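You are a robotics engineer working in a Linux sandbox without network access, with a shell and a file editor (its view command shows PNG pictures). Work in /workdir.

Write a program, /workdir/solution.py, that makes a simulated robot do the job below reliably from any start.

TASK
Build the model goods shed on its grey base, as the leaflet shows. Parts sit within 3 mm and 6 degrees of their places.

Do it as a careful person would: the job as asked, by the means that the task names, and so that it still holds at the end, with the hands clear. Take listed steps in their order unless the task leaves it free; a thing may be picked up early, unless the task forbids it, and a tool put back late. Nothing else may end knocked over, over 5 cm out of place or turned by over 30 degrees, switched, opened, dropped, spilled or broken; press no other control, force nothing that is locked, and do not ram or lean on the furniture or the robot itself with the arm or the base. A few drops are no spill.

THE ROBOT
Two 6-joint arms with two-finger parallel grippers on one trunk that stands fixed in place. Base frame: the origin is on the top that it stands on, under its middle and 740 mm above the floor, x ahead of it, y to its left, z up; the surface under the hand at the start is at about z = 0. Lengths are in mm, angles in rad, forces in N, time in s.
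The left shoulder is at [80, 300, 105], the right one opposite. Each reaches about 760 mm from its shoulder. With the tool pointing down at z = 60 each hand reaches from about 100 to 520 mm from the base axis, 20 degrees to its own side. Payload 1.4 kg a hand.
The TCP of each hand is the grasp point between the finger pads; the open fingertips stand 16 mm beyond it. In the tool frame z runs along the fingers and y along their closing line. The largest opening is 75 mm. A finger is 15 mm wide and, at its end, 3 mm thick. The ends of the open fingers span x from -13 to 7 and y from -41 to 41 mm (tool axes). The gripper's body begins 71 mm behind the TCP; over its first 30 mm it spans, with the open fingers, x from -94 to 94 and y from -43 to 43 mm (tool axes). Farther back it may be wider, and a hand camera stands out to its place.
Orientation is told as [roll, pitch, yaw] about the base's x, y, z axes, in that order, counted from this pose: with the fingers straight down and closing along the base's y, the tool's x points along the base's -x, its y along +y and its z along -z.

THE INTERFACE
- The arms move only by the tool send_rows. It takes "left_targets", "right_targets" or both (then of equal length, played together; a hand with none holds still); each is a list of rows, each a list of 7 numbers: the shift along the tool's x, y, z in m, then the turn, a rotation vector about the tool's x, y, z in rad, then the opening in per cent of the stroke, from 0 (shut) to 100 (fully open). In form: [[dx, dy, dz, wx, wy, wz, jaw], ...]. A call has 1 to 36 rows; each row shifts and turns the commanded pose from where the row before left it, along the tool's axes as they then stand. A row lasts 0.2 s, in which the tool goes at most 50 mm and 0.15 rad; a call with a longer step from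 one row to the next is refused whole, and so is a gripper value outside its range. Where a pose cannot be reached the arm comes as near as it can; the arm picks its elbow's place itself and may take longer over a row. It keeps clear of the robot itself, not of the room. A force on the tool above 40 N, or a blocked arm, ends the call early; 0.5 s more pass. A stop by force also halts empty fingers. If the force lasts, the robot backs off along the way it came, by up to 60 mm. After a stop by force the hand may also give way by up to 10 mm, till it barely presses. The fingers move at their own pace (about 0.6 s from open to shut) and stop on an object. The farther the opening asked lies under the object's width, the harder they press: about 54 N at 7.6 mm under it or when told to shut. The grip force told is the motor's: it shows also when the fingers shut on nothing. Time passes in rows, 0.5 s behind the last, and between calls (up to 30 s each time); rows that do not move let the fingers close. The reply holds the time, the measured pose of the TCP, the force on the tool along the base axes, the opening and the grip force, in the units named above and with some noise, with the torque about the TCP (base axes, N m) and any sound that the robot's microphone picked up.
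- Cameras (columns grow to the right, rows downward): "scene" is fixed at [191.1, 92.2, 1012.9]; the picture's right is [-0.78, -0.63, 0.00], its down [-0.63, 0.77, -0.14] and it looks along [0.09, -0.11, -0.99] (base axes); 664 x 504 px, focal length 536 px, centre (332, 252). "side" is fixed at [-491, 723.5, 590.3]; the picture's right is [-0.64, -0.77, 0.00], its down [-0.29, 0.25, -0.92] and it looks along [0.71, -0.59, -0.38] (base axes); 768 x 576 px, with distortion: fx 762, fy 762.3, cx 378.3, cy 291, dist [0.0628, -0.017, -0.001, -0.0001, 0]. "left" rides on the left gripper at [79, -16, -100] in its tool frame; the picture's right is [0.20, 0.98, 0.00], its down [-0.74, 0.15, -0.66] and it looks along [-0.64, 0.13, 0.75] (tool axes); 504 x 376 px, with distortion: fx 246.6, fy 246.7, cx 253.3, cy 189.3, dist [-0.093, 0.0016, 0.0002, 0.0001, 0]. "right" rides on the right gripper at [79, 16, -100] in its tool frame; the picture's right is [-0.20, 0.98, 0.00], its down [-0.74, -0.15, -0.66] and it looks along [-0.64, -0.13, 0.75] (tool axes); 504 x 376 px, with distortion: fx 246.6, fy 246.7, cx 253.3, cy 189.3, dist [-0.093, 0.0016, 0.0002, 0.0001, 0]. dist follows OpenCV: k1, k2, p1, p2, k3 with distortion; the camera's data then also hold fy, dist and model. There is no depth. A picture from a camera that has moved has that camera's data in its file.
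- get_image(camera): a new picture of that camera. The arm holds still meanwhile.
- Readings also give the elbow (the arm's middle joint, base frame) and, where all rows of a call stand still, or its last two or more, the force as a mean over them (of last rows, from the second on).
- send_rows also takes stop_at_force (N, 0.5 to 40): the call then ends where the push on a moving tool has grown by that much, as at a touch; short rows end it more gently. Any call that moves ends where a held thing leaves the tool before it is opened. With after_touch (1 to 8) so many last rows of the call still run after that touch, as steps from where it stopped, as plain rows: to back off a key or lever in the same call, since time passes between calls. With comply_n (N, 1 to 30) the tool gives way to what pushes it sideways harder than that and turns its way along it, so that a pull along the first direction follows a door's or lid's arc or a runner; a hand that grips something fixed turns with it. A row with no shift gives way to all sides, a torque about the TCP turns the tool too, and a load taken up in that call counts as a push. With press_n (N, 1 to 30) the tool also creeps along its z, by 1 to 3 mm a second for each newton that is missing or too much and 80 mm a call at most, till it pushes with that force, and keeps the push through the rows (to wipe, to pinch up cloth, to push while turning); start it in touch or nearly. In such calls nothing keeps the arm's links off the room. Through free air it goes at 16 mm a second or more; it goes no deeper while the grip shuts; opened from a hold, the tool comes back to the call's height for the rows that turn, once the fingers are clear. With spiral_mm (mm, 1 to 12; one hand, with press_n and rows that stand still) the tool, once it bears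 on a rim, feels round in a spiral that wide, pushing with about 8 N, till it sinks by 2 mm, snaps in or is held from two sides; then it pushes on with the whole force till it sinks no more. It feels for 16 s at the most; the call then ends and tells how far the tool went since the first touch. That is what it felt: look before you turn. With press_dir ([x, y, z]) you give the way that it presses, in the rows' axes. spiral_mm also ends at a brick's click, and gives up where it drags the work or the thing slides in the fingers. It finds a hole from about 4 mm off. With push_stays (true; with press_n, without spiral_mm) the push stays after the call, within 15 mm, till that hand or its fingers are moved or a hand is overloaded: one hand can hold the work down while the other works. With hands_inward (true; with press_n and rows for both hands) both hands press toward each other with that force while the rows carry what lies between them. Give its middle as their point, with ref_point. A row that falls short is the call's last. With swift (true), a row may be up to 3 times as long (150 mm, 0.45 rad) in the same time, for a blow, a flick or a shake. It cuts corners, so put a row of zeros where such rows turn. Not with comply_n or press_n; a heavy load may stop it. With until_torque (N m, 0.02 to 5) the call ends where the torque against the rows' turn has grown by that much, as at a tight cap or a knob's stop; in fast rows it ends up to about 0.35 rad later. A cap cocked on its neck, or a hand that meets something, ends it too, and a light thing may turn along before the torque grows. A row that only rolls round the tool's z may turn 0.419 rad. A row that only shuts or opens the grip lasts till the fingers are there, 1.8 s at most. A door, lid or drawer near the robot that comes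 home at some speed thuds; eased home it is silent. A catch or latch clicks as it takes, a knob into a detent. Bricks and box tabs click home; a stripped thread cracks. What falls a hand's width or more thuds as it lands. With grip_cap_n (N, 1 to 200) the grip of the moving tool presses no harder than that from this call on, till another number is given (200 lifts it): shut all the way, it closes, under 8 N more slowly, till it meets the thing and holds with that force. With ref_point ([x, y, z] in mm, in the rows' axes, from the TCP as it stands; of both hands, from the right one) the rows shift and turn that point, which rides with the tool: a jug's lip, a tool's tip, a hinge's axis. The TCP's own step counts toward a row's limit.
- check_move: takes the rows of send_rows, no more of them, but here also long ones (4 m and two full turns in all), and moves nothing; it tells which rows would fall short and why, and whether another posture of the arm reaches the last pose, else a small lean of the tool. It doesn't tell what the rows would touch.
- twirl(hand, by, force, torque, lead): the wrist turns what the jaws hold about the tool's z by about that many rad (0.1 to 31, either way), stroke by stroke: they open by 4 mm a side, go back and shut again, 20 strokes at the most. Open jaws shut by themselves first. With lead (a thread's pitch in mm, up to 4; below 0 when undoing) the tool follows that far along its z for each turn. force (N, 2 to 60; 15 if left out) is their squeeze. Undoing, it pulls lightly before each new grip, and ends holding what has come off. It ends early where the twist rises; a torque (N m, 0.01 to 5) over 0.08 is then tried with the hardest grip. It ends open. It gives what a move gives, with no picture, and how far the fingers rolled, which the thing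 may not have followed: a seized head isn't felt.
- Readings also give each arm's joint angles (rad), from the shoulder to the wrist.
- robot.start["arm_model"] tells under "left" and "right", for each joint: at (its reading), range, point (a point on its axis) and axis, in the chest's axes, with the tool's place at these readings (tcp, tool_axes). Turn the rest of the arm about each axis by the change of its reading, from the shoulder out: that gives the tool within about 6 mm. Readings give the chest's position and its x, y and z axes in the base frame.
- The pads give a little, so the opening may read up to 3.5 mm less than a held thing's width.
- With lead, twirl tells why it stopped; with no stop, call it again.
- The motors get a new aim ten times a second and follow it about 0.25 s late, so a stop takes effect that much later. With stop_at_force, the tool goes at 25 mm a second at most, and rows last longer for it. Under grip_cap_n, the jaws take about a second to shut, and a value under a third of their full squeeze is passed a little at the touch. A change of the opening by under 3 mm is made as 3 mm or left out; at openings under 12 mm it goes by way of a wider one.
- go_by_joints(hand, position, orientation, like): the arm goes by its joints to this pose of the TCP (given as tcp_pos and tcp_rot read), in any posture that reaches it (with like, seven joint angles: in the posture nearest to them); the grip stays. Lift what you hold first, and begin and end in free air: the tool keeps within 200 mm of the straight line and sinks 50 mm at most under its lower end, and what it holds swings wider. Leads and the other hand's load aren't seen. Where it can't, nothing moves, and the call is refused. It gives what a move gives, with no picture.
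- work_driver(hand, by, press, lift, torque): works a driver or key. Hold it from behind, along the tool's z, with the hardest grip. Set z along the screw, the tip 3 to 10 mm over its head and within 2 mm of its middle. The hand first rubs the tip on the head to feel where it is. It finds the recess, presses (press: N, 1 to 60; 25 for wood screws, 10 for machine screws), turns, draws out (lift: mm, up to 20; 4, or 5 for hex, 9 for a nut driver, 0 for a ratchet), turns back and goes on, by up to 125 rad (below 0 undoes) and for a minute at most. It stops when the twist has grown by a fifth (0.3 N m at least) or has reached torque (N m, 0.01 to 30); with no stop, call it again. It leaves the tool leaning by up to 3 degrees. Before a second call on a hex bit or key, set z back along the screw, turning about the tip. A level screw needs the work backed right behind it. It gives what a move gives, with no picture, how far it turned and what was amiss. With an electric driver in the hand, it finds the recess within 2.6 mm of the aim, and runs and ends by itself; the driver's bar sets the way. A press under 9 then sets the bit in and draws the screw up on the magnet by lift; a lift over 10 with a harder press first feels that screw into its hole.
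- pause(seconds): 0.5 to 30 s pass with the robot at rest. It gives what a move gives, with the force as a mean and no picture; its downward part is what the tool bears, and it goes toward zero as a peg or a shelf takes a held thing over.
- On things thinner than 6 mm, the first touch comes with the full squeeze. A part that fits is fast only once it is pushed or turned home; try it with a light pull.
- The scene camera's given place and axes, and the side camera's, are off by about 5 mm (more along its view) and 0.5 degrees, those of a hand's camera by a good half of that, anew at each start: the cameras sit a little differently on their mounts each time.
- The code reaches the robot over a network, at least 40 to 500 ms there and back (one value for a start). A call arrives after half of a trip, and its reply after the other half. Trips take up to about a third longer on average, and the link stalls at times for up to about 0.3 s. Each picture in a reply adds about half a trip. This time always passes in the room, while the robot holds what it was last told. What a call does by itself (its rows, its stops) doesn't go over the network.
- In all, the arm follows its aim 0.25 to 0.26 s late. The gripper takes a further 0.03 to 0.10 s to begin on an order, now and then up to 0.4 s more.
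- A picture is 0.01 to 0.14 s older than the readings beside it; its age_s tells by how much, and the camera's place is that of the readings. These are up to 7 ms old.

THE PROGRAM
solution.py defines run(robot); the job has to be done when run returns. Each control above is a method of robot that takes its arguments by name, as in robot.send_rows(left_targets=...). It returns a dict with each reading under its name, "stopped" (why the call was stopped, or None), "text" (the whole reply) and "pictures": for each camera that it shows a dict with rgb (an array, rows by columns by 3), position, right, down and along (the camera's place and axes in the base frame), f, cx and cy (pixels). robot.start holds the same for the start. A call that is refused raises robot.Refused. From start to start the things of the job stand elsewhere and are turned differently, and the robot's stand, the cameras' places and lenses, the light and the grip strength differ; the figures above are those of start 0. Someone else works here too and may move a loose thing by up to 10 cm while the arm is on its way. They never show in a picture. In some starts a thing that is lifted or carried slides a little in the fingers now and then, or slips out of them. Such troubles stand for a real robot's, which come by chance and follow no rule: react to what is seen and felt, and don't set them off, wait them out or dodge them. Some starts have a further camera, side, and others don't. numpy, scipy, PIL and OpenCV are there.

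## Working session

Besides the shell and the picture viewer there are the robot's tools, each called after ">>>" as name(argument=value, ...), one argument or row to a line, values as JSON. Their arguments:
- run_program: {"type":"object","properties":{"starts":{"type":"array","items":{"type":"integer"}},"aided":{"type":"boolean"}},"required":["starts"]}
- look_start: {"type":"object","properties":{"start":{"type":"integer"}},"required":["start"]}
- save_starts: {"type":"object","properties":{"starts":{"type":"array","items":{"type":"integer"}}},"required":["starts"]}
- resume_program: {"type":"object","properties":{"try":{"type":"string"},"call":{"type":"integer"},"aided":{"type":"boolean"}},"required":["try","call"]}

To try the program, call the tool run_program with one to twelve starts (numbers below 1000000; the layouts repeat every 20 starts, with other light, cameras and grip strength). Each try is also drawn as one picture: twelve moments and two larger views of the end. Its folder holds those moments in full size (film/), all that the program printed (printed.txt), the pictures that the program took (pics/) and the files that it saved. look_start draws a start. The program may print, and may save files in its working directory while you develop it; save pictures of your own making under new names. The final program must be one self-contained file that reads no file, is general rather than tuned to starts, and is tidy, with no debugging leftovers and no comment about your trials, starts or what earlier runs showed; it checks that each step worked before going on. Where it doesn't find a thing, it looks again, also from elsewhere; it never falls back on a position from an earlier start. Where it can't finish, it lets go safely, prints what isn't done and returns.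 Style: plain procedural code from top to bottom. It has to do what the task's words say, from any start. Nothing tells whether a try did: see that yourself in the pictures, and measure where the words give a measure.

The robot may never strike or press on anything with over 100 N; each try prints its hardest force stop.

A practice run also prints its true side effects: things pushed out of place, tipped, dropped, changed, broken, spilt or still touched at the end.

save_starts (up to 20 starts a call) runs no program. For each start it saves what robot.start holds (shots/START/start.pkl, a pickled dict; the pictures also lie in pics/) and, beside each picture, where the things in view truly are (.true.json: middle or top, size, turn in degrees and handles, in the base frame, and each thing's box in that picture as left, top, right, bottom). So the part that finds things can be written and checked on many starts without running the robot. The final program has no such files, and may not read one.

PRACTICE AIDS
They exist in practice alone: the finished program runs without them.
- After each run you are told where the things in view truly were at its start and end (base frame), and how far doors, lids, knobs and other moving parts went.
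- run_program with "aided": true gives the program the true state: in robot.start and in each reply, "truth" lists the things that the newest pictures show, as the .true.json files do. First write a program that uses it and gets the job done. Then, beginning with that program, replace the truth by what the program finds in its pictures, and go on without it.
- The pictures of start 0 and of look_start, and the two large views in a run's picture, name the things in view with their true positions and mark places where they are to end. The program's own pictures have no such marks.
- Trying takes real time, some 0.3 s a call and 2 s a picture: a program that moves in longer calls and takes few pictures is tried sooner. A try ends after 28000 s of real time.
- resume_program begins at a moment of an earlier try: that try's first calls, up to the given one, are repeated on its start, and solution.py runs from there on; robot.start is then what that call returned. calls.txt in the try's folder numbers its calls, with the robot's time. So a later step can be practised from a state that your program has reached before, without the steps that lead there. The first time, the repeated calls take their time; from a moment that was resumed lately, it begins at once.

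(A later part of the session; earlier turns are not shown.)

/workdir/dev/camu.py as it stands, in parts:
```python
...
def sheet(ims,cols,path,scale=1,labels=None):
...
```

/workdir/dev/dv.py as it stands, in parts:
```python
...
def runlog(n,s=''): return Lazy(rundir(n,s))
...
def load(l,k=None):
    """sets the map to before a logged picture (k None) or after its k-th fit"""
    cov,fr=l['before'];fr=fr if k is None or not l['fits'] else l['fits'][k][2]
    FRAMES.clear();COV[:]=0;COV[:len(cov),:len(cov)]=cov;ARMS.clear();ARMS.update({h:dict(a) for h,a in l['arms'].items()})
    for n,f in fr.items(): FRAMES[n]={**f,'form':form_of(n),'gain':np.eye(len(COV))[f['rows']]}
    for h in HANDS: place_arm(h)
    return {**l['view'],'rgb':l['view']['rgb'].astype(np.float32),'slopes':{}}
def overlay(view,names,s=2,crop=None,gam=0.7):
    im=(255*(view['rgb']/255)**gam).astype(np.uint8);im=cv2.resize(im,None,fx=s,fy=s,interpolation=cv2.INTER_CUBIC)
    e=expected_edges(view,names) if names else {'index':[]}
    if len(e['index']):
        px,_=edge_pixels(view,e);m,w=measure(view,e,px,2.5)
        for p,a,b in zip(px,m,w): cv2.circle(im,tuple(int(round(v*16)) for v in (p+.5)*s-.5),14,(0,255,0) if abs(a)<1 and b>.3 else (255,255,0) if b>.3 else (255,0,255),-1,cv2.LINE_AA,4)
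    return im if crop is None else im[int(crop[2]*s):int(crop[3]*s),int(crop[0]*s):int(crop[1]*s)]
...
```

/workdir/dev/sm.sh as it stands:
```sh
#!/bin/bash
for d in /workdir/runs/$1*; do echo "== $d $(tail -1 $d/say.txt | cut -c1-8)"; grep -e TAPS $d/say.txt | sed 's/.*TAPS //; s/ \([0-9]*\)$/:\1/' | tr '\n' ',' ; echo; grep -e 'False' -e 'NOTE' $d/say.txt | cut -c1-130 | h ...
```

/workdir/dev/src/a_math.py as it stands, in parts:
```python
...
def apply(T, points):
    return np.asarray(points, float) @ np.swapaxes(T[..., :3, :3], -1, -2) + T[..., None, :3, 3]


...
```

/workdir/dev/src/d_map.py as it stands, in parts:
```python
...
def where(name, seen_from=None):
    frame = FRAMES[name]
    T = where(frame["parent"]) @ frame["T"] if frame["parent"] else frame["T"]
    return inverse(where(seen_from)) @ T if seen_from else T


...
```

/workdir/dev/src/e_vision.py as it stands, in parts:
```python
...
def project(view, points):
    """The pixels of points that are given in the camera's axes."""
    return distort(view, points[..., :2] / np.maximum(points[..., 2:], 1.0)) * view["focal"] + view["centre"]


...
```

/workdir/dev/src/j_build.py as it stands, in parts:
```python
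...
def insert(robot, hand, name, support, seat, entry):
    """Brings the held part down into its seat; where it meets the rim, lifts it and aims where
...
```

```bash
cd /workdir/dev; ./sm.sh 025 22
```

```text
== /workdir/runs/025_start1005 [1316] b
post 1:2,post 2:1,post 3:2,post 4:1,post 5:1,post 6:1,partition:2,gable 1:2,gable 2:1,plain:1,
[122] spot pot -> False 0.1s
[143]   NOTE slid [0.77 0.83 0.81 0.45 0.43] [ 0.23 -0.05 -0.45  0.11 -1.26  0.01]
[147]   NOTE slid [0.77 0.78 0.5  0.56 0.42] [ 0.01  0.01  0.31  0.    1.51 -0.  ]
[215]   NOTE slid [0.85 0.86 0.82 0.57 0.38] [-0.66  0.    0.08  0.09 -0.73 -0.07]
[219]   NOTE slid [0.77 0.78 0.77 0.73 0.68] [-0.25  0.01  0.7  -0.05  2.05  0.02]
[224]   NOTE slid [0.62 0.75 0.66 0.54 0.49] [ 0.45 -0.   -1.    0.02 -2.08 -0.02]
[260]   NOTE slid [0.74 0.85 0.86 0.74 0.57] [ 0.83 -0.08  3.89  0.21 -1.23 -0.07]
[297]   NOTE slid [0.8  0.72 0.82 0.6  0.55] [-0.66  0.02  1.18 -0.03  2.57  0.  ]
[374]   NOTE slid [0.72 0.72 0.53 0.52 0.52] [ 0.65  0.06  0.17 -0.04 -0.73  0.09]
[572]   seen False [ 1.27 -0.56 90.27 -0.01  0.28 -0.07] [1.39 1.25 1.17] grip [-1.05  0.01 -3.25  0.   -0.41 -0.  ]
[572] insert right window 1 base -> False 5.6s
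[572] NOTE dropped window 1 [313.48 -88.9  108.14]
[572]   seated? window 1 False [ 1.27 -0.56 90.27 -0.01  0.28 -0.07] [1.39 1.25 1.17 0.42 0.37 0.5 ]
[605] spot window 1 -> False 0.2s
[639] spot window 1 -> False 0.3s
[654] spot window 1 -> False 0.2s
[688] spot window 1 -> False 0.1s
[688] inspect window 1 -> False 94.8s
[713] spot window 1 -> False 0.1s
[749] spot window 1 -> False 0.1s
[763] spot window 1 -> False 0.1s
[795] spot window 1 -> False 0.2s
== /workdir/runs/025_start1006 [1120] b
post 1:1,post 2:2,post 3:1,post 4:1,post 5:1,post 6:1,partition:1,gable 1:1,gable 2:1,plain:1,window 1:1,door:1,window 2:1,beam:1,beam:1,roof:1,chimney:1,vent:1,barrel:1,pot:7,
[264]   NOTE slid [0.69 0.71 0.75 0.64 0.69] [ 1.57 -0.02  6.65 -0.02 -1.15 -0.02]
[268]   NOTE slid [0.57 0.69 0.59 0.59 0.49] [ 0.82  0.02  3.28 -0.01 -0.62 -0.02]
[304]   NOTE slid [0.77 0.78 0.75 0.71 0.33] [-0.53  0.01  1.22  0.01  2.75 -0.04]
[861]   NOTE slid [ 0.43  0.48 -0.05  0.32  0.34] [ 2.59  0.01  1.08  0.01  1.25 -0.  ]
[885]   NOTE slid [0.42 0.42 0.44 0.46 0.11] [ 0.05 -0.09  2.43 -0.01 -0.56  0.01]
[889]   NOTE slid [0.34 0.38 0.37 0.2  0.02] [-0.06 -0.02  0.17  0.02 -4.   -0.01]
[907]   NOTE slid [ 0.36  0.36  0.37  0.22 -0.  ] [-0.02 -0.08  0.26 -0.    1.36  0.  ]
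[972]   NOTE slid [0.37 0.33 0.36 0.39 0.05] [-0.58 -0.09  1.5  -0.   -0.46  0.  ]
[979] spot pot -> False 0.2s
[979]   seated? pot False [ 1.1  -1.31  2.65 -0.18 -1.21 -0.05] [1.92 1.17 1.73 1.89 4.03 1.32]
[982] spot pot -> False 0.1s
[985] spot pot -> False 0.1s
[985] inspect pot -> False 5.7s
[998] seek pot -> False 2.5s
[1001] seek pot -> False 2.4s
[1045] spot pot -> False 0.1s
[1047] spot pot -> False 0.1s
[1050] spot pot -> False 0.2s
[1053] spot pot -> False 0.3s
[1053] inspect pot -> False 12.7s
[1074] spot pot -> False 0.1s
[1075] spot pot -> False 0.1s
== /workdir/runs/025_start1009 [1216] p
post 1:1,post 2:4,post 3:2,post 4:2,post 5:2,post 6:1,partition:1,gable 1:1,gable 2:1,plain:1,window 1:1,door:1,window 2:1,beam:1,beam:1,roof:1,roof:1,roof:1,roof:1,roof:1,
[184]   NOTE slid [0.83 0.83 0.83 0.57 0.37] [-0.34 -0.05  0.64  0.21 -0.67 -0.11]
[247]   NOTE slid [0.79 0.8  0.79 0.37 0.37] [-0.58 -0.01 -0.05  0.08 -0.34 -0.05]
[304]   NOTE slid [0.75 0.86 0.83 0.57 0.59] [ 0.34  0.01  2.69  0.03  1.46 -0.01]
[372]   NOTE slid [0.77 0.75 0.79 0.54 0.6 ] [-0.37  0.02  0.86 -0.01  2.2   0.  ]
[648]   NOTE slid [ 0.    0.56  0.46 -0.05 -0.05] [ 0.8   0.01  0.83  0.    2.02 -0.01]
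[756]   NOTE slid [ 0.83  0.86  0.68  0.35 -0.05] [ 0.65  0.02  0.67  0.01  1.44 -0.  ]
[785]   NOTE slid [0.31 0.32 0.31 0.28 0.11] [-0.44  0.04  2.65 -0.03 -4.32 -0.13]
[795]   NOTE slid [0.35 0.51 0.44 0.34 0.21] [-0.93 -0.01 -0.95 -0.01  3.23 -0.08]
[866] spot base -> False 0.3s
[866]   seen False [-0.37 -5.98 36.47 -0.93 -0.6   0.26] [0.45 0.46 0.64] grip [-0.41 -0.03  0.05 -0.01  0.06  0.21]
[866] insert right roof base -> False 5.8s
[869] NOTE aside roof None [ 399.48 -284.69    0.  ]
[925] spot base -> False 0.3s
[925]   seen False [ 0.83 -1.84 38.97 -0.43 -0.34  0.29] [0.53 0.48 0.71] grip [-0.56 -0.03  1.49 -0.24  0.07  0.2 ]
[925] insert right roof base -> False 5.7s
[929] NOTE aside roof None [ 428.8  -294.39    0.  ]
[993] spot base -> False 0.7s
[993]   seen False [ 0.51 -1.94 36.55 -0.71 -0.8  -0.74] [0.52 0.48 0.71] grip [-0.5  -0.02  1.67  0.12 -0.09  0.23]
[993] insert right roof base -> False 10.8s
[996] NOTE aside roof None [ 424.65 -281.      0.  ]
[1055] spot base -> False 0.7s
[1055]   seen False [ 0.02 -4.07 36.93 -0.78 -0.9   0.2 ] [0.38 0.45 0.56] grip [-0.27 -0.02  0.27 -0.02 -0.11  0.13]
== /workdir/runs/025_start1012 [1058] b
post 1:3,post 2:1,post 3:1,post 4:3,post 5:1,post 6:1,partition:2,gable 1:2,gable 2:2,plain:1,window 1:1,door:1,window 2:1,beam:1,roof:1,
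[124]   NOTE slid [0.71 0.75 0.71 0.63 0.55] [-0.98 -0.    1.29  0.    1.35 -0.03]
[160]   NOTE slid [0.74 0.78 0.71 0.49 0.35] [ 0.77 -0.04  1.54  0.11 -0.16 -0.01]
[200]   NOTE slid [0.75 0.76 0.65 0.39 0.39] [-0.83 -0.01  1.29  0.    1.34 -0.03]
[310]   NOTE slid [0.77 0.73 0.68 0.77 0.74] [-1.94 -0.02  2.78 -0.02  3.61  0.  ]
[372]   NOTE slid [0.83 0.83 0.82 0.84 0.81] [0.79 0.03 0.03 0.01 0.92 0.01]
[379] spot partition -> False 0.1s
[379]   seated? partition False [-1.16  0.31  0.4  -0.28  0.85 -0.03] [1.94 1.15 1.48 1.23 1.54 1.22]
[402]   NOTE slid [0.57 0.84 0.84 0.84 0.81] [-0.57  0.02  1.91  0.   -1.99 -0.02]
[455]   NOTE slid [0.75 0.77 0.78 0.78 0.76] [-0.27 -0.02  1.28  0.03 -0.48 -0.01]
[722] spot base -> False 0.4s
[722]   seen False [ 3.65 -1.65 24.95 -0.86  0.52 -0.26] [0.62 0.45 0.86] grip [-0.61 -0.02 -0.46  0.26 -0.34  0.08]
[722] insert right roof base -> False 8.3s
[725] NOTE aside roof None [ 308.06 -391.23    0.  ]
[768]   seen False [ 2.47  5.3  31.87  0.3  -0.4   0.32] [1.32 1.26 1.17] grip [ 0.48 -0.01  1.75  0.    0.07  0.  ]
[768] insert right roof base -> False 5.5s
[768] NOTE dropped roof [ 129.34 -563.79  106.76]
[768]   seated? roof False [ 2.47  5.3  31.87  0.3  -0.4   0.32] [1.32 1.26 1.17 0.41 0.36 0.5 ]
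[793] spot roof -> False 0.9s
[799] spot roof -> False 1.8s
[805] spot roof -> False 0.6s
[811] spot roof -> False 1.8s
[811] inspect roof -> False 26.3s
```

View /workdir/runs/025_start1005/film.png

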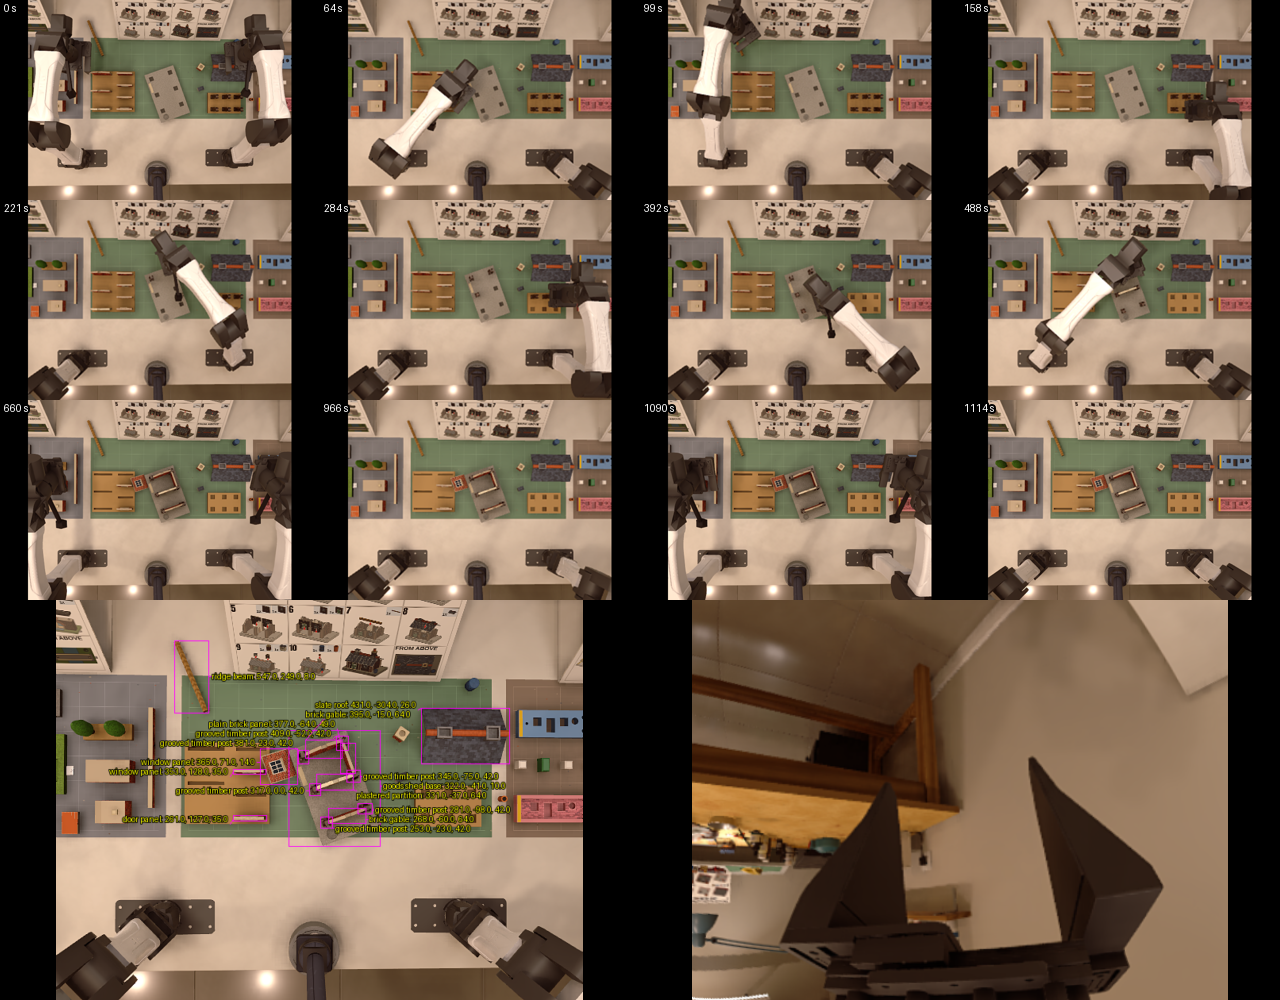

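```bash
cd /workdir/runs; grep -v "fit " 025_start1005/say.txt | awk '/STEP window 1/{f=1} f' | head -14 | cut -c1-150; grep -n "" 025_start1005/calls.txt | tail -n +1 | awk 'NR>=290 && NR<=312' | cut -c1-200; grep -v "fit " 025_start1012/say.txt | awk '/STEP roof/{f=1} f' | grep -v -e route -e pass_ | head -36 | cut -c1-150
```

```text
[542] STEP window 1 right 0.76 tilt 20 [-1.37  0.   57.76] base [24. 40. 18.]
[542] plan_move window 1 -> True 0.1s
[542] route left -> True 0.1s
[548] pass_through left -> True 5.7s
[548] route right -> True 0.1s
[553] pass_through right -> True 5.6s
[554]   approach 31 [ 0.25 -2.78  1.16 -0.18 -0.1   0.1 ] [0.39 0.18 0.37 0.14 0.12 0.18]
[554]   approach 0 [10.92 -2.58 30.56 -0.18 -0.1   0.1 ] [0.39 0.18 0.37 0.14 0.12 0.18]
[556]   approach 0 [-2.52 -1.8  -6.81  0.2  -0.68  0.08] [0.37 0.16 0.36 0.13 0.12 0.18]
[558]   approach 0 [-2.44 -1.43 -6.34  0.27 -0.58 -0.01] [0.36 0.15 0.35 0.12 0.12 0.18]
[560]   approach 0 [-0.96 -0.53 -4.33  0.15 -0.3  -0.01] [0.37 0.15 0.35 0.12 0.12 0.18]
[561]   approach 0 [-0.8  -0.49 -3.15  0.14 -0.33 -0.03] [0.36 0.15 0.35 0.12 0.12 0.17]
[564]   opening 5.0 5.5
[564]   grip [-1.05  0.01 -3.25  0.   -0.41 -0.  ] [0.72 0.15 0.6  0.3  0.25 0.4 ]
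290:290 636.3 s send_rows
291:291 637.8 s send_rows
292:292 639.2 s send_rows
293:293 642.1 s send_rows
294:294 645.4 s send_rows
295:295 646.3 s go_by_joints
296:296 650.6 s send_rows
297:297 656.5 s send_rows
298:298 660.1 s send_rows
299:299 660.3 s get_image
300:300 666.3 s send_rows
301:301 672.2 s send_rows
302:302 672.4 s get_image
303:303 691.1 s send_rows
304:304 693.9 s send_rows
305:305 694.1 s get_image
306:306 727.6 s send_rows
307:307 727.9 s get_image
308:308 761.0 s send_rows
309:309 761.2 s get_image
310:310 794.4 s send_rows
311:311 794.5 s get_image
312:312 829.1 s send_rows
[702] STEP roof right 0.5 tilt 0 [ 0.  0. 57.] base [-10.   0.  75.]
[702] plan_move roof -> True 0.0s
[706]   approach 23 [ 0.12 -0.75 -0.49  0.16  0.25  0.19] [0.27 0.13 0.43 0.09 0.11 0.12]
[706]   approach 0 [ 0.2  -0.81 22.57  0.16  0.25  0.19] [0.27 0.13 0.43 0.09 0.11 0.12]
[708]   approach 0 [-0.66 -1.11 -0.56  0.41 -0.25 -0.24] [0.24 0.12 0.42 0.08 0.1  0.12]
[711]   opening 11.2 12
[711]   grip [-0.29 -0.   -0.1   0.   -0.32 -0.  ] [0.31 0.15 0.46 0.3  0.22 0.4 ]
[714] take right roof -> True 11.1s
[721]   grip shares [0.82 0.79 0.78 0.77 0.77] [-0.31 -0.02 -0.37  0.25 -0.02  0.09]
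[722]   share base 0.0
[722] spot base -> False 0.4s
[722]   seen False [ 3.65 -1.65 24.95 -0.86  0.52 -0.26] [0.62 0.45 0.86] grip [-0.61 -0.02 -0.46  0.26 -0.34  0.08]
[722] insert right roof base -> False 8.3s
[725] NOTE aside roof None [ 308.06 -391.23    0.  ]
[730]   grip shares [0.84 0.78 0.79 0.8  0.79] [-0.01  0.02 -0.12  0.01 -0.01  0.01]
[730]   seen True [-3.1  -2.46 31.59 -1.1   0.44  0.25] [2.37 2.2  0.6 ] grip [-0.63 -0.   -0.56  0.27 -0.35  0.09]
[734]   grip shares [0.82 0.78 0.79 0.78 0.78] [-0.01  0.    0.01  0.    0.01  0.01]
[735]   seen True [ 0.7  -0.3  11.54 -0.3   0.2   0.32] [2.36 2.2  0.55] grip [-0.63  0.   -0.56  0.27 -0.34  0.1 ]
[737]   lowered, by readings [ 0.32 -0.15 -0.35  0.21 -0.09  0.34] [0. 0.]
[739]   grip shares [0.83 0.76 0.77 0.77 0.76] [ 0.    0.   -0.04 -0.    0.01  0.01]
[739]   seen True [ 0.32 -0.08 -0.3   0.29 -0.15  0.32] [2.38 2.24 0.87] grip [-0.63  0.01 -0.6   0.27 -0.33  0.12]
[739] TAPS roof 1
[739] insert right roof -> True 14.1s
[744]   share roof 0.95
[744] spot roof -> True 0.7s
[744]   seated? roof True [-233.84   81.66  -75.31    0.09    0.08   30.79] [0.43 0.52 0.7  0.2  0.25 0.19]
[745] viewpoint -> right 0.9s
[750]   share base 0.79
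[750] spot base -> True 1.6s
[750] inspect base -> True 6.3s
[750] locate base -> True 6.3s
[750] STEP roof right 0.49 tilt 0 [ 0.  0. 57.] base [-10.   0.  75.]
[750] plan_move roof -> True 0.0s
[754]   approach 23 [-0.2   2.32 -0.26  0.11  0.04  0.18] [0.26 0.14 0.43 0.11 0.12 0.12]
[754]   approach 0 [-0.17  2.2  22.83  0.11  0.04  0.18] [0.26 0.14 0.43 0.11 0.12 0.12]
[756]   approach 0 [ 0.71  0.19  1.69  0.16  0.1  -0.37] [0.25 0.12 0.41 0.1  0.11 0.12]
```

```bash
cd /workdir/dev; awk '/STEP pot/{f=1} f' ../runs/025_start1006/say.txt | grep -v -e route -e pass_ -e "fit.*{'pot'" | sed "s/'//g" | cut -c1-175 | head -64
```

```text
[869] STEP pot right 0.61 tilt 20 [-2.89  1.05 27.46] chimney [ 0.  0. 36.]
[869] plan_move pot -> True 0.2s
[873]   fit 161 {post rack: (428, 0.75), base: (59, 0.98), pot: (48, 0.9)} 0.3s
[873]   approach 23 [ 3.   -1.77  2.81  0.19  0.41 -0.23] [0.28 0.17 0.32 0.14 0.17 1.92]
[875]   fit 162 {post rack: (432, 0.75), base: (68, 1.0), pot: (49, 0.92)} 0.4s
[875]   approach 23 [ 0.57 -1.1  -0.61  0.22  0.43 -0.2 ] [0.28 0.16 0.31 0.13 0.15 1.91]
[875]   approach 0 [ 8.46 -1.21 20.56  0.22  0.43 -0.2 ] [0.28 0.16 0.31 0.13 0.15 1.91]
[877]   fit 163 {post rack: (428, 0.64), base: (47, 1.0), pot: (53, 0.77)} 0.5s
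[877]   approach 0 [ 0.91  0.67  0.46  0.06  0.22 -0.01] [0.27 0.15 0.31 0.12 0.14 1.9 ]
[879]   opening 12.1 13.3
[879]   grip [ 0.84  0.    0.65  0.    0.25 -0.  ] [0.65 0.15 0.61 0.3  0.27 0.4 ]
[881] take right pot -> True 12.1s
[885]   NOTE slid [0.42 0.42 0.44 0.46 0.11] [ 0.05 -0.09  2.43 -0.01 -0.56  0.01]
[885]   fit 164 {post rack: (210, 0.83), wall rack: (53, 1.0), base: (32, 1.0), roof: (234, 0.94), chimney: (103, 0.84), barrel: (5, 1.0), vent: (44, 0.89)} 0.8s
[885]   seen True [ 0.17  2.12 30.86  0.04 -0.13  0.01] [0.95 0.49 0.93] grip [ 0.9  -0.09  3.09 -0.01 -0.3   0.01]
[889]   NOTE slid [0.34 0.38 0.37 0.2  0.02] [-0.06 -0.02  0.17  0.02 -4.   -0.01]
[889]   fit 165 {post rack: (231, 0.86), wall rack: (71, 0.85), base: (26, 1.0), roof: (236, 0.96), chimney: (80, 0.74), barrel: (9, 1.0), vent: (41, 0.9)} 0.8s
[889]   seen True [ 1.46  0.65 10.06 -1.54 -3.7   0.19] [1.08 0.51 1.33] grip [ 0.84 -0.11  3.26  0.02 -4.3   0.01]
[893]   lowered, by readings [-2.28  0.73  3.05  0.56 -0.4   0.28] [0. 0.]
[894]   grip shares [0.37 0.36 0.35 0.34 0.04] [ 0.42  0.01 -0.66  0.02 -0.25 -0.01]
[895]   fit 166 {post rack: (271, 0.82), wall rack: (89, 0.73), base: (36, 0.94), roof: (277, 0.92), chimney: (70, 0.6), barrel: (16, 0.81), vent: (39, 0.87)} 0.8s
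[895]   seen True [-2.9   0.4   3.69  0.55 -0.75  0.3 ] [0.92 0.47 1.13] grip [ 1.31 -0.11  2.63  0.04 -4.55 -0.01]
[901]   grip shares [0.48 0.42 0.42 0.33 0.05] [ 0.07 -0.01 -0.11  0.02 -0.15 -0.01]
[902]   fit 167 {post rack: (265, 0.82), wall rack: (88, 0.67), base: (32, 1.0), roof: (264, 0.95), chimney: (89, 0.74), barrel: (11, 1.0), vent: (42, 0.88)} 0.7s
[902]   seen True [-1.34 -0.58 11.58 -0.17 -0.27  0.14] [0.82 0.44 1.05] grip [ 1.39 -0.11  2.53  0.06 -4.7  -0.02]
[906]   lowered, by readings [-2.3   1.    3.45  0.49 -0.28  0.13] [0. 0.]
[907]   NOTE slid [ 0.36  0.36  0.37  0.22 -0.  ] [-0.02 -0.08  0.26 -0.    1.36  0.  ]
[907]   fit 168 {post rack: (280, 0.83), wall rack: (90, 0.71), base: (32, 0.97), roof: (276, 0.92), chimney: (63, 0.56), barrel: (16, 0.88), vent: (42, 0.98)} 0.5s
[907]   seen True [-2.48  0.75  3.27  0.97  1.02  0.22] [1.49 0.63 1.16] grip [ 1.35 -0.19  2.79  0.05 -3.33 -0.02]
[913]   grip shares [0.51 0.47 0.45 0.3  0.1 ] [-0.09  0.01 -0.2   0.02 -1.09 -0.01]
[914]   fit 169 {post rack: (260, 0.85), wall rack: (85, 0.68), base: (31, 0.94), roof: (252, 0.95), chimney: (86, 0.63), barrel: (8, 1.0), vent: (43, 0.91)} 0.6s
[914]   seen True [ 0.75 -0.58 10.32 -0.14 -0.7  -0.26] [0.82 0.43 1.02] grip [ 1.27 -0.19  2.59  0.07 -4.43 -0.03]
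[918]   lowered, by readings [-1.59  2.47  3.08  0.63 -0.74  0.4 ] [0. 0.]
[919]   grip shares [0.41 0.36 0.3  0.29 0.04] [ 0.04  0.01 -0.03 -0.01 -0.05  0.  ]
[920]   fit 170 {post rack: (263, 0.84), wall rack: (82, 0.71), base: (32, 0.94), roof: (267, 0.93), chimney: (66, 0.53), barrel: (14, 0.86), vent: (38, 0.89)} 0.6s
[920]   seen True [-1.67  2.32  3.48  0.62 -0.92  0.31] [0.8  0.42 0.99] grip [ 1.31 -0.18  2.56  0.06 -4.47 -0.02]
[926]   grip shares [0.5  0.42 0.38 0.06 0.16] [ 0.14  0.01 -0.16  0.02 -0.08 -0.01]
[926]   fit 171 {post rack: (246, 0.85), wall rack: (90, 0.72), base: (30, 1.0), roof: (257, 0.96), chimney: (85, 0.8), barrel: (10, 1.0), vent: (42, 0.83)} 0.4s
[926]   seen True [ 1.8   1.09 16.35  0.42 -1.42  0.1 ] [0.76 0.41 0.97] grip [ 1.46 -0.17  2.41  0.08 -4.55 -0.03]
[930]   lowered, by readings [-1.99 -0.96  3.33  0.01 -0.62  0.33] [0. 0.]
[931]   grip shares [ 0.35  0.27  0.23  0.22 -0.03] [ 0.08  0.01 -0.11  0.02 -0.03 -0.01]
[932]   fit 172 {post rack: (260, 0.83), wall rack: (80, 0.69), base: (35, 1.0), roof: (270, 0.92), chimney: (73, 0.53), barrel: (16, 0.88), vent: (43, 0.91)} 0.5s
[932]   seen True [-1.87 -1.03  3.65  0.01 -0.62  0.34] [0.75 0.41 0.94] grip [ 1.55 -0.16  2.31  0.09 -4.58 -0.05]
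[938]   grip shares [0.52 0.45 0.49 0.46 0.08] [ 0.04  0.   -0.05  0.   -0.06 -0.  ]
[939]   fit 173 {post rack: (274, 0.83), wall rack: (86, 0.69), base: (35, 1.0), roof: (251, 0.94), chimney: (80, 0.75), barrel: (15, 0.87), vent: (41, 0.88)} 1.0s
[939]   seen True [-1.29  0.85 10.69  0.23  0.07  0.29] [0.72 0.4  0.91] grip [ 1.59 -0.16  2.26  0.1  -4.64 -0.05]
[943]   lowered, by readings [-1.93 -1.35  4.09  0.15 -0.8   0.05] [0. 0.]
[944]   grip shares [0.43 0.37 0.27 0.23 0.02] [ 0.03  0.01 -0.11  0.02 -0.1  -0.01]
[946]   fit 174 {post rack: (258, 0.84), wall rack: (77, 0.73), base: (35, 0.97), roof: (266, 0.92), chimney: (75, 0.63), barrel: (18, 0.83), vent: (39, 0.95)} 1.6s
[946]   seen True [-2.2  -1.13  3.85  0.02 -0.8   0.11] [0.72 0.39 0.9 ] grip [ 1.63 -0.15  2.15  0.11 -4.74 -0.06]
[952]   grip shares [0.49 0.44 0.47 0.16 0.15] [ 0.02 -0.   -0.    0.02  0.01 -0.01]
[953]   fit 175 {post rack: (256, 0.84), wall rack: (94, 0.72), base: (34, 0.97), roof: (258, 0.93), chimney: (91, 0.82), barrel: (10, 1.0), vent: (44, 0.89)} 0.6s
[953]   seen True [ 0.37  0.91 14.91  0.39 -0.88 -0.06] [0.71 0.39 0.89] grip [ 1.66 -0.15  2.15  0.13 -4.72 -0.06]
[957]   lowered, by readings [-2.09 -1.25  3.71 -0.11 -0.54 -0.04] [0. 0.]
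[958]   grip shares [ 0.32  0.29  0.31  0.29 -0.03] [ 0.04  0.   -0.06  0.01 -0.01 -0.01]
[959]   fit 176 {post rack: (275, 0.83), wall rack: (74, 0.68), base: (34, 1.0), roof: (275, 0.95), chimney: (74, 0.54), barrel: (17, 0.88), vent: (42, 0.93)} 1.0s
[959]   seen True [-2.07 -1.21  3.82 -0.05 -0.5  -0.07] [0.72 0.39 0.89] grip [ 1.7  -0.15  2.1   0.14 -4.73 -0.07]
[965]   grip shares [0.49 0.44 0.47 0.42 0.08] [ 0.05  0.   -0.14  0.03 -0.05 -0.01]
[967]   fit 177 {post rack: (281, 0.8), wall rack: (85, 0.71), base: (31, 0.9), roof: (273, 0.93), chimney: (83, 0.72), barrel: (13, 0.69), vent: (44, 0.86)} 1.5s
[967]   seen True [-2.45  0.11 10.15  0.04  0.39 -0.03] [0.7  0.39 0.88] grip [ 1.76 -0.15  1.97  0.17 -4.78 -0.08]
[971]   lowered, by readings [-0.44 -1.    3.8  -0.05 -0.71  0.08] [0. 0.]
[972]   NOTE slid [0.37 0.33 0.36 0.39 0.05] [-0.58 -0.09  1.5  -0.   -0.46  0.  ]
[973]   fit 178 {post rack: (260, 0.82), wall rack: (75, 0.71), base: (33, 0.97), roof: (263, 0.96), chimney: (68, 0.54), barrel: (15, 0.93), vent: (42, 0.88)} 0.6s
[973]   seen True [ 0.81 -1.23  2.58 -0.19 -1.09 -0.01] [1.67 0.67 1.24] grip [ 1.06 -0.25  3.42  0.17 -5.24 -0.08]
```

```bash
cd /workdir/dev; cat >> dv.py <<'E'
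def closeups(L,items,name,z=10,r=32,s=6,cols=6,names=None,out='a'):
    """items: picture numbers or (number, fit index); a plain and an overlaid crop round a thing"""
    ims=[];lab=[]
    for it in items:
        i,k=it if isinstance(it,tuple) else (it,-1)
        v=load(L[i],k);p=project(v,apply(where(name,v['camera']),[(0,0,z)]))[0].astype(int).clip(r,v['size']-r);c=(p[0]-r,p[0]+r,p[1]-r,p[1]+r)
        ims+=[overlay(v,[],s,c),overlay(v,names or [name],s,c)];lab+=[it]*2
    sheet(ims,cols,f'/workdir/v/{out}.png',1,lab)
E
cat > /tmp/s.py <<'E'
import sys; sys.path.insert(0,'/workdir/dev')
from dv import *
L=runlog(25,'1006')
closeups(L,[163,(164,None),164,165,166,167,168,178,179,180,181],'pot',s=5,r=30,names=['pot','chimney'])
E
OMP_NUM_THREADS=1 python /tmp/s.py
```

```text
(no output)
```

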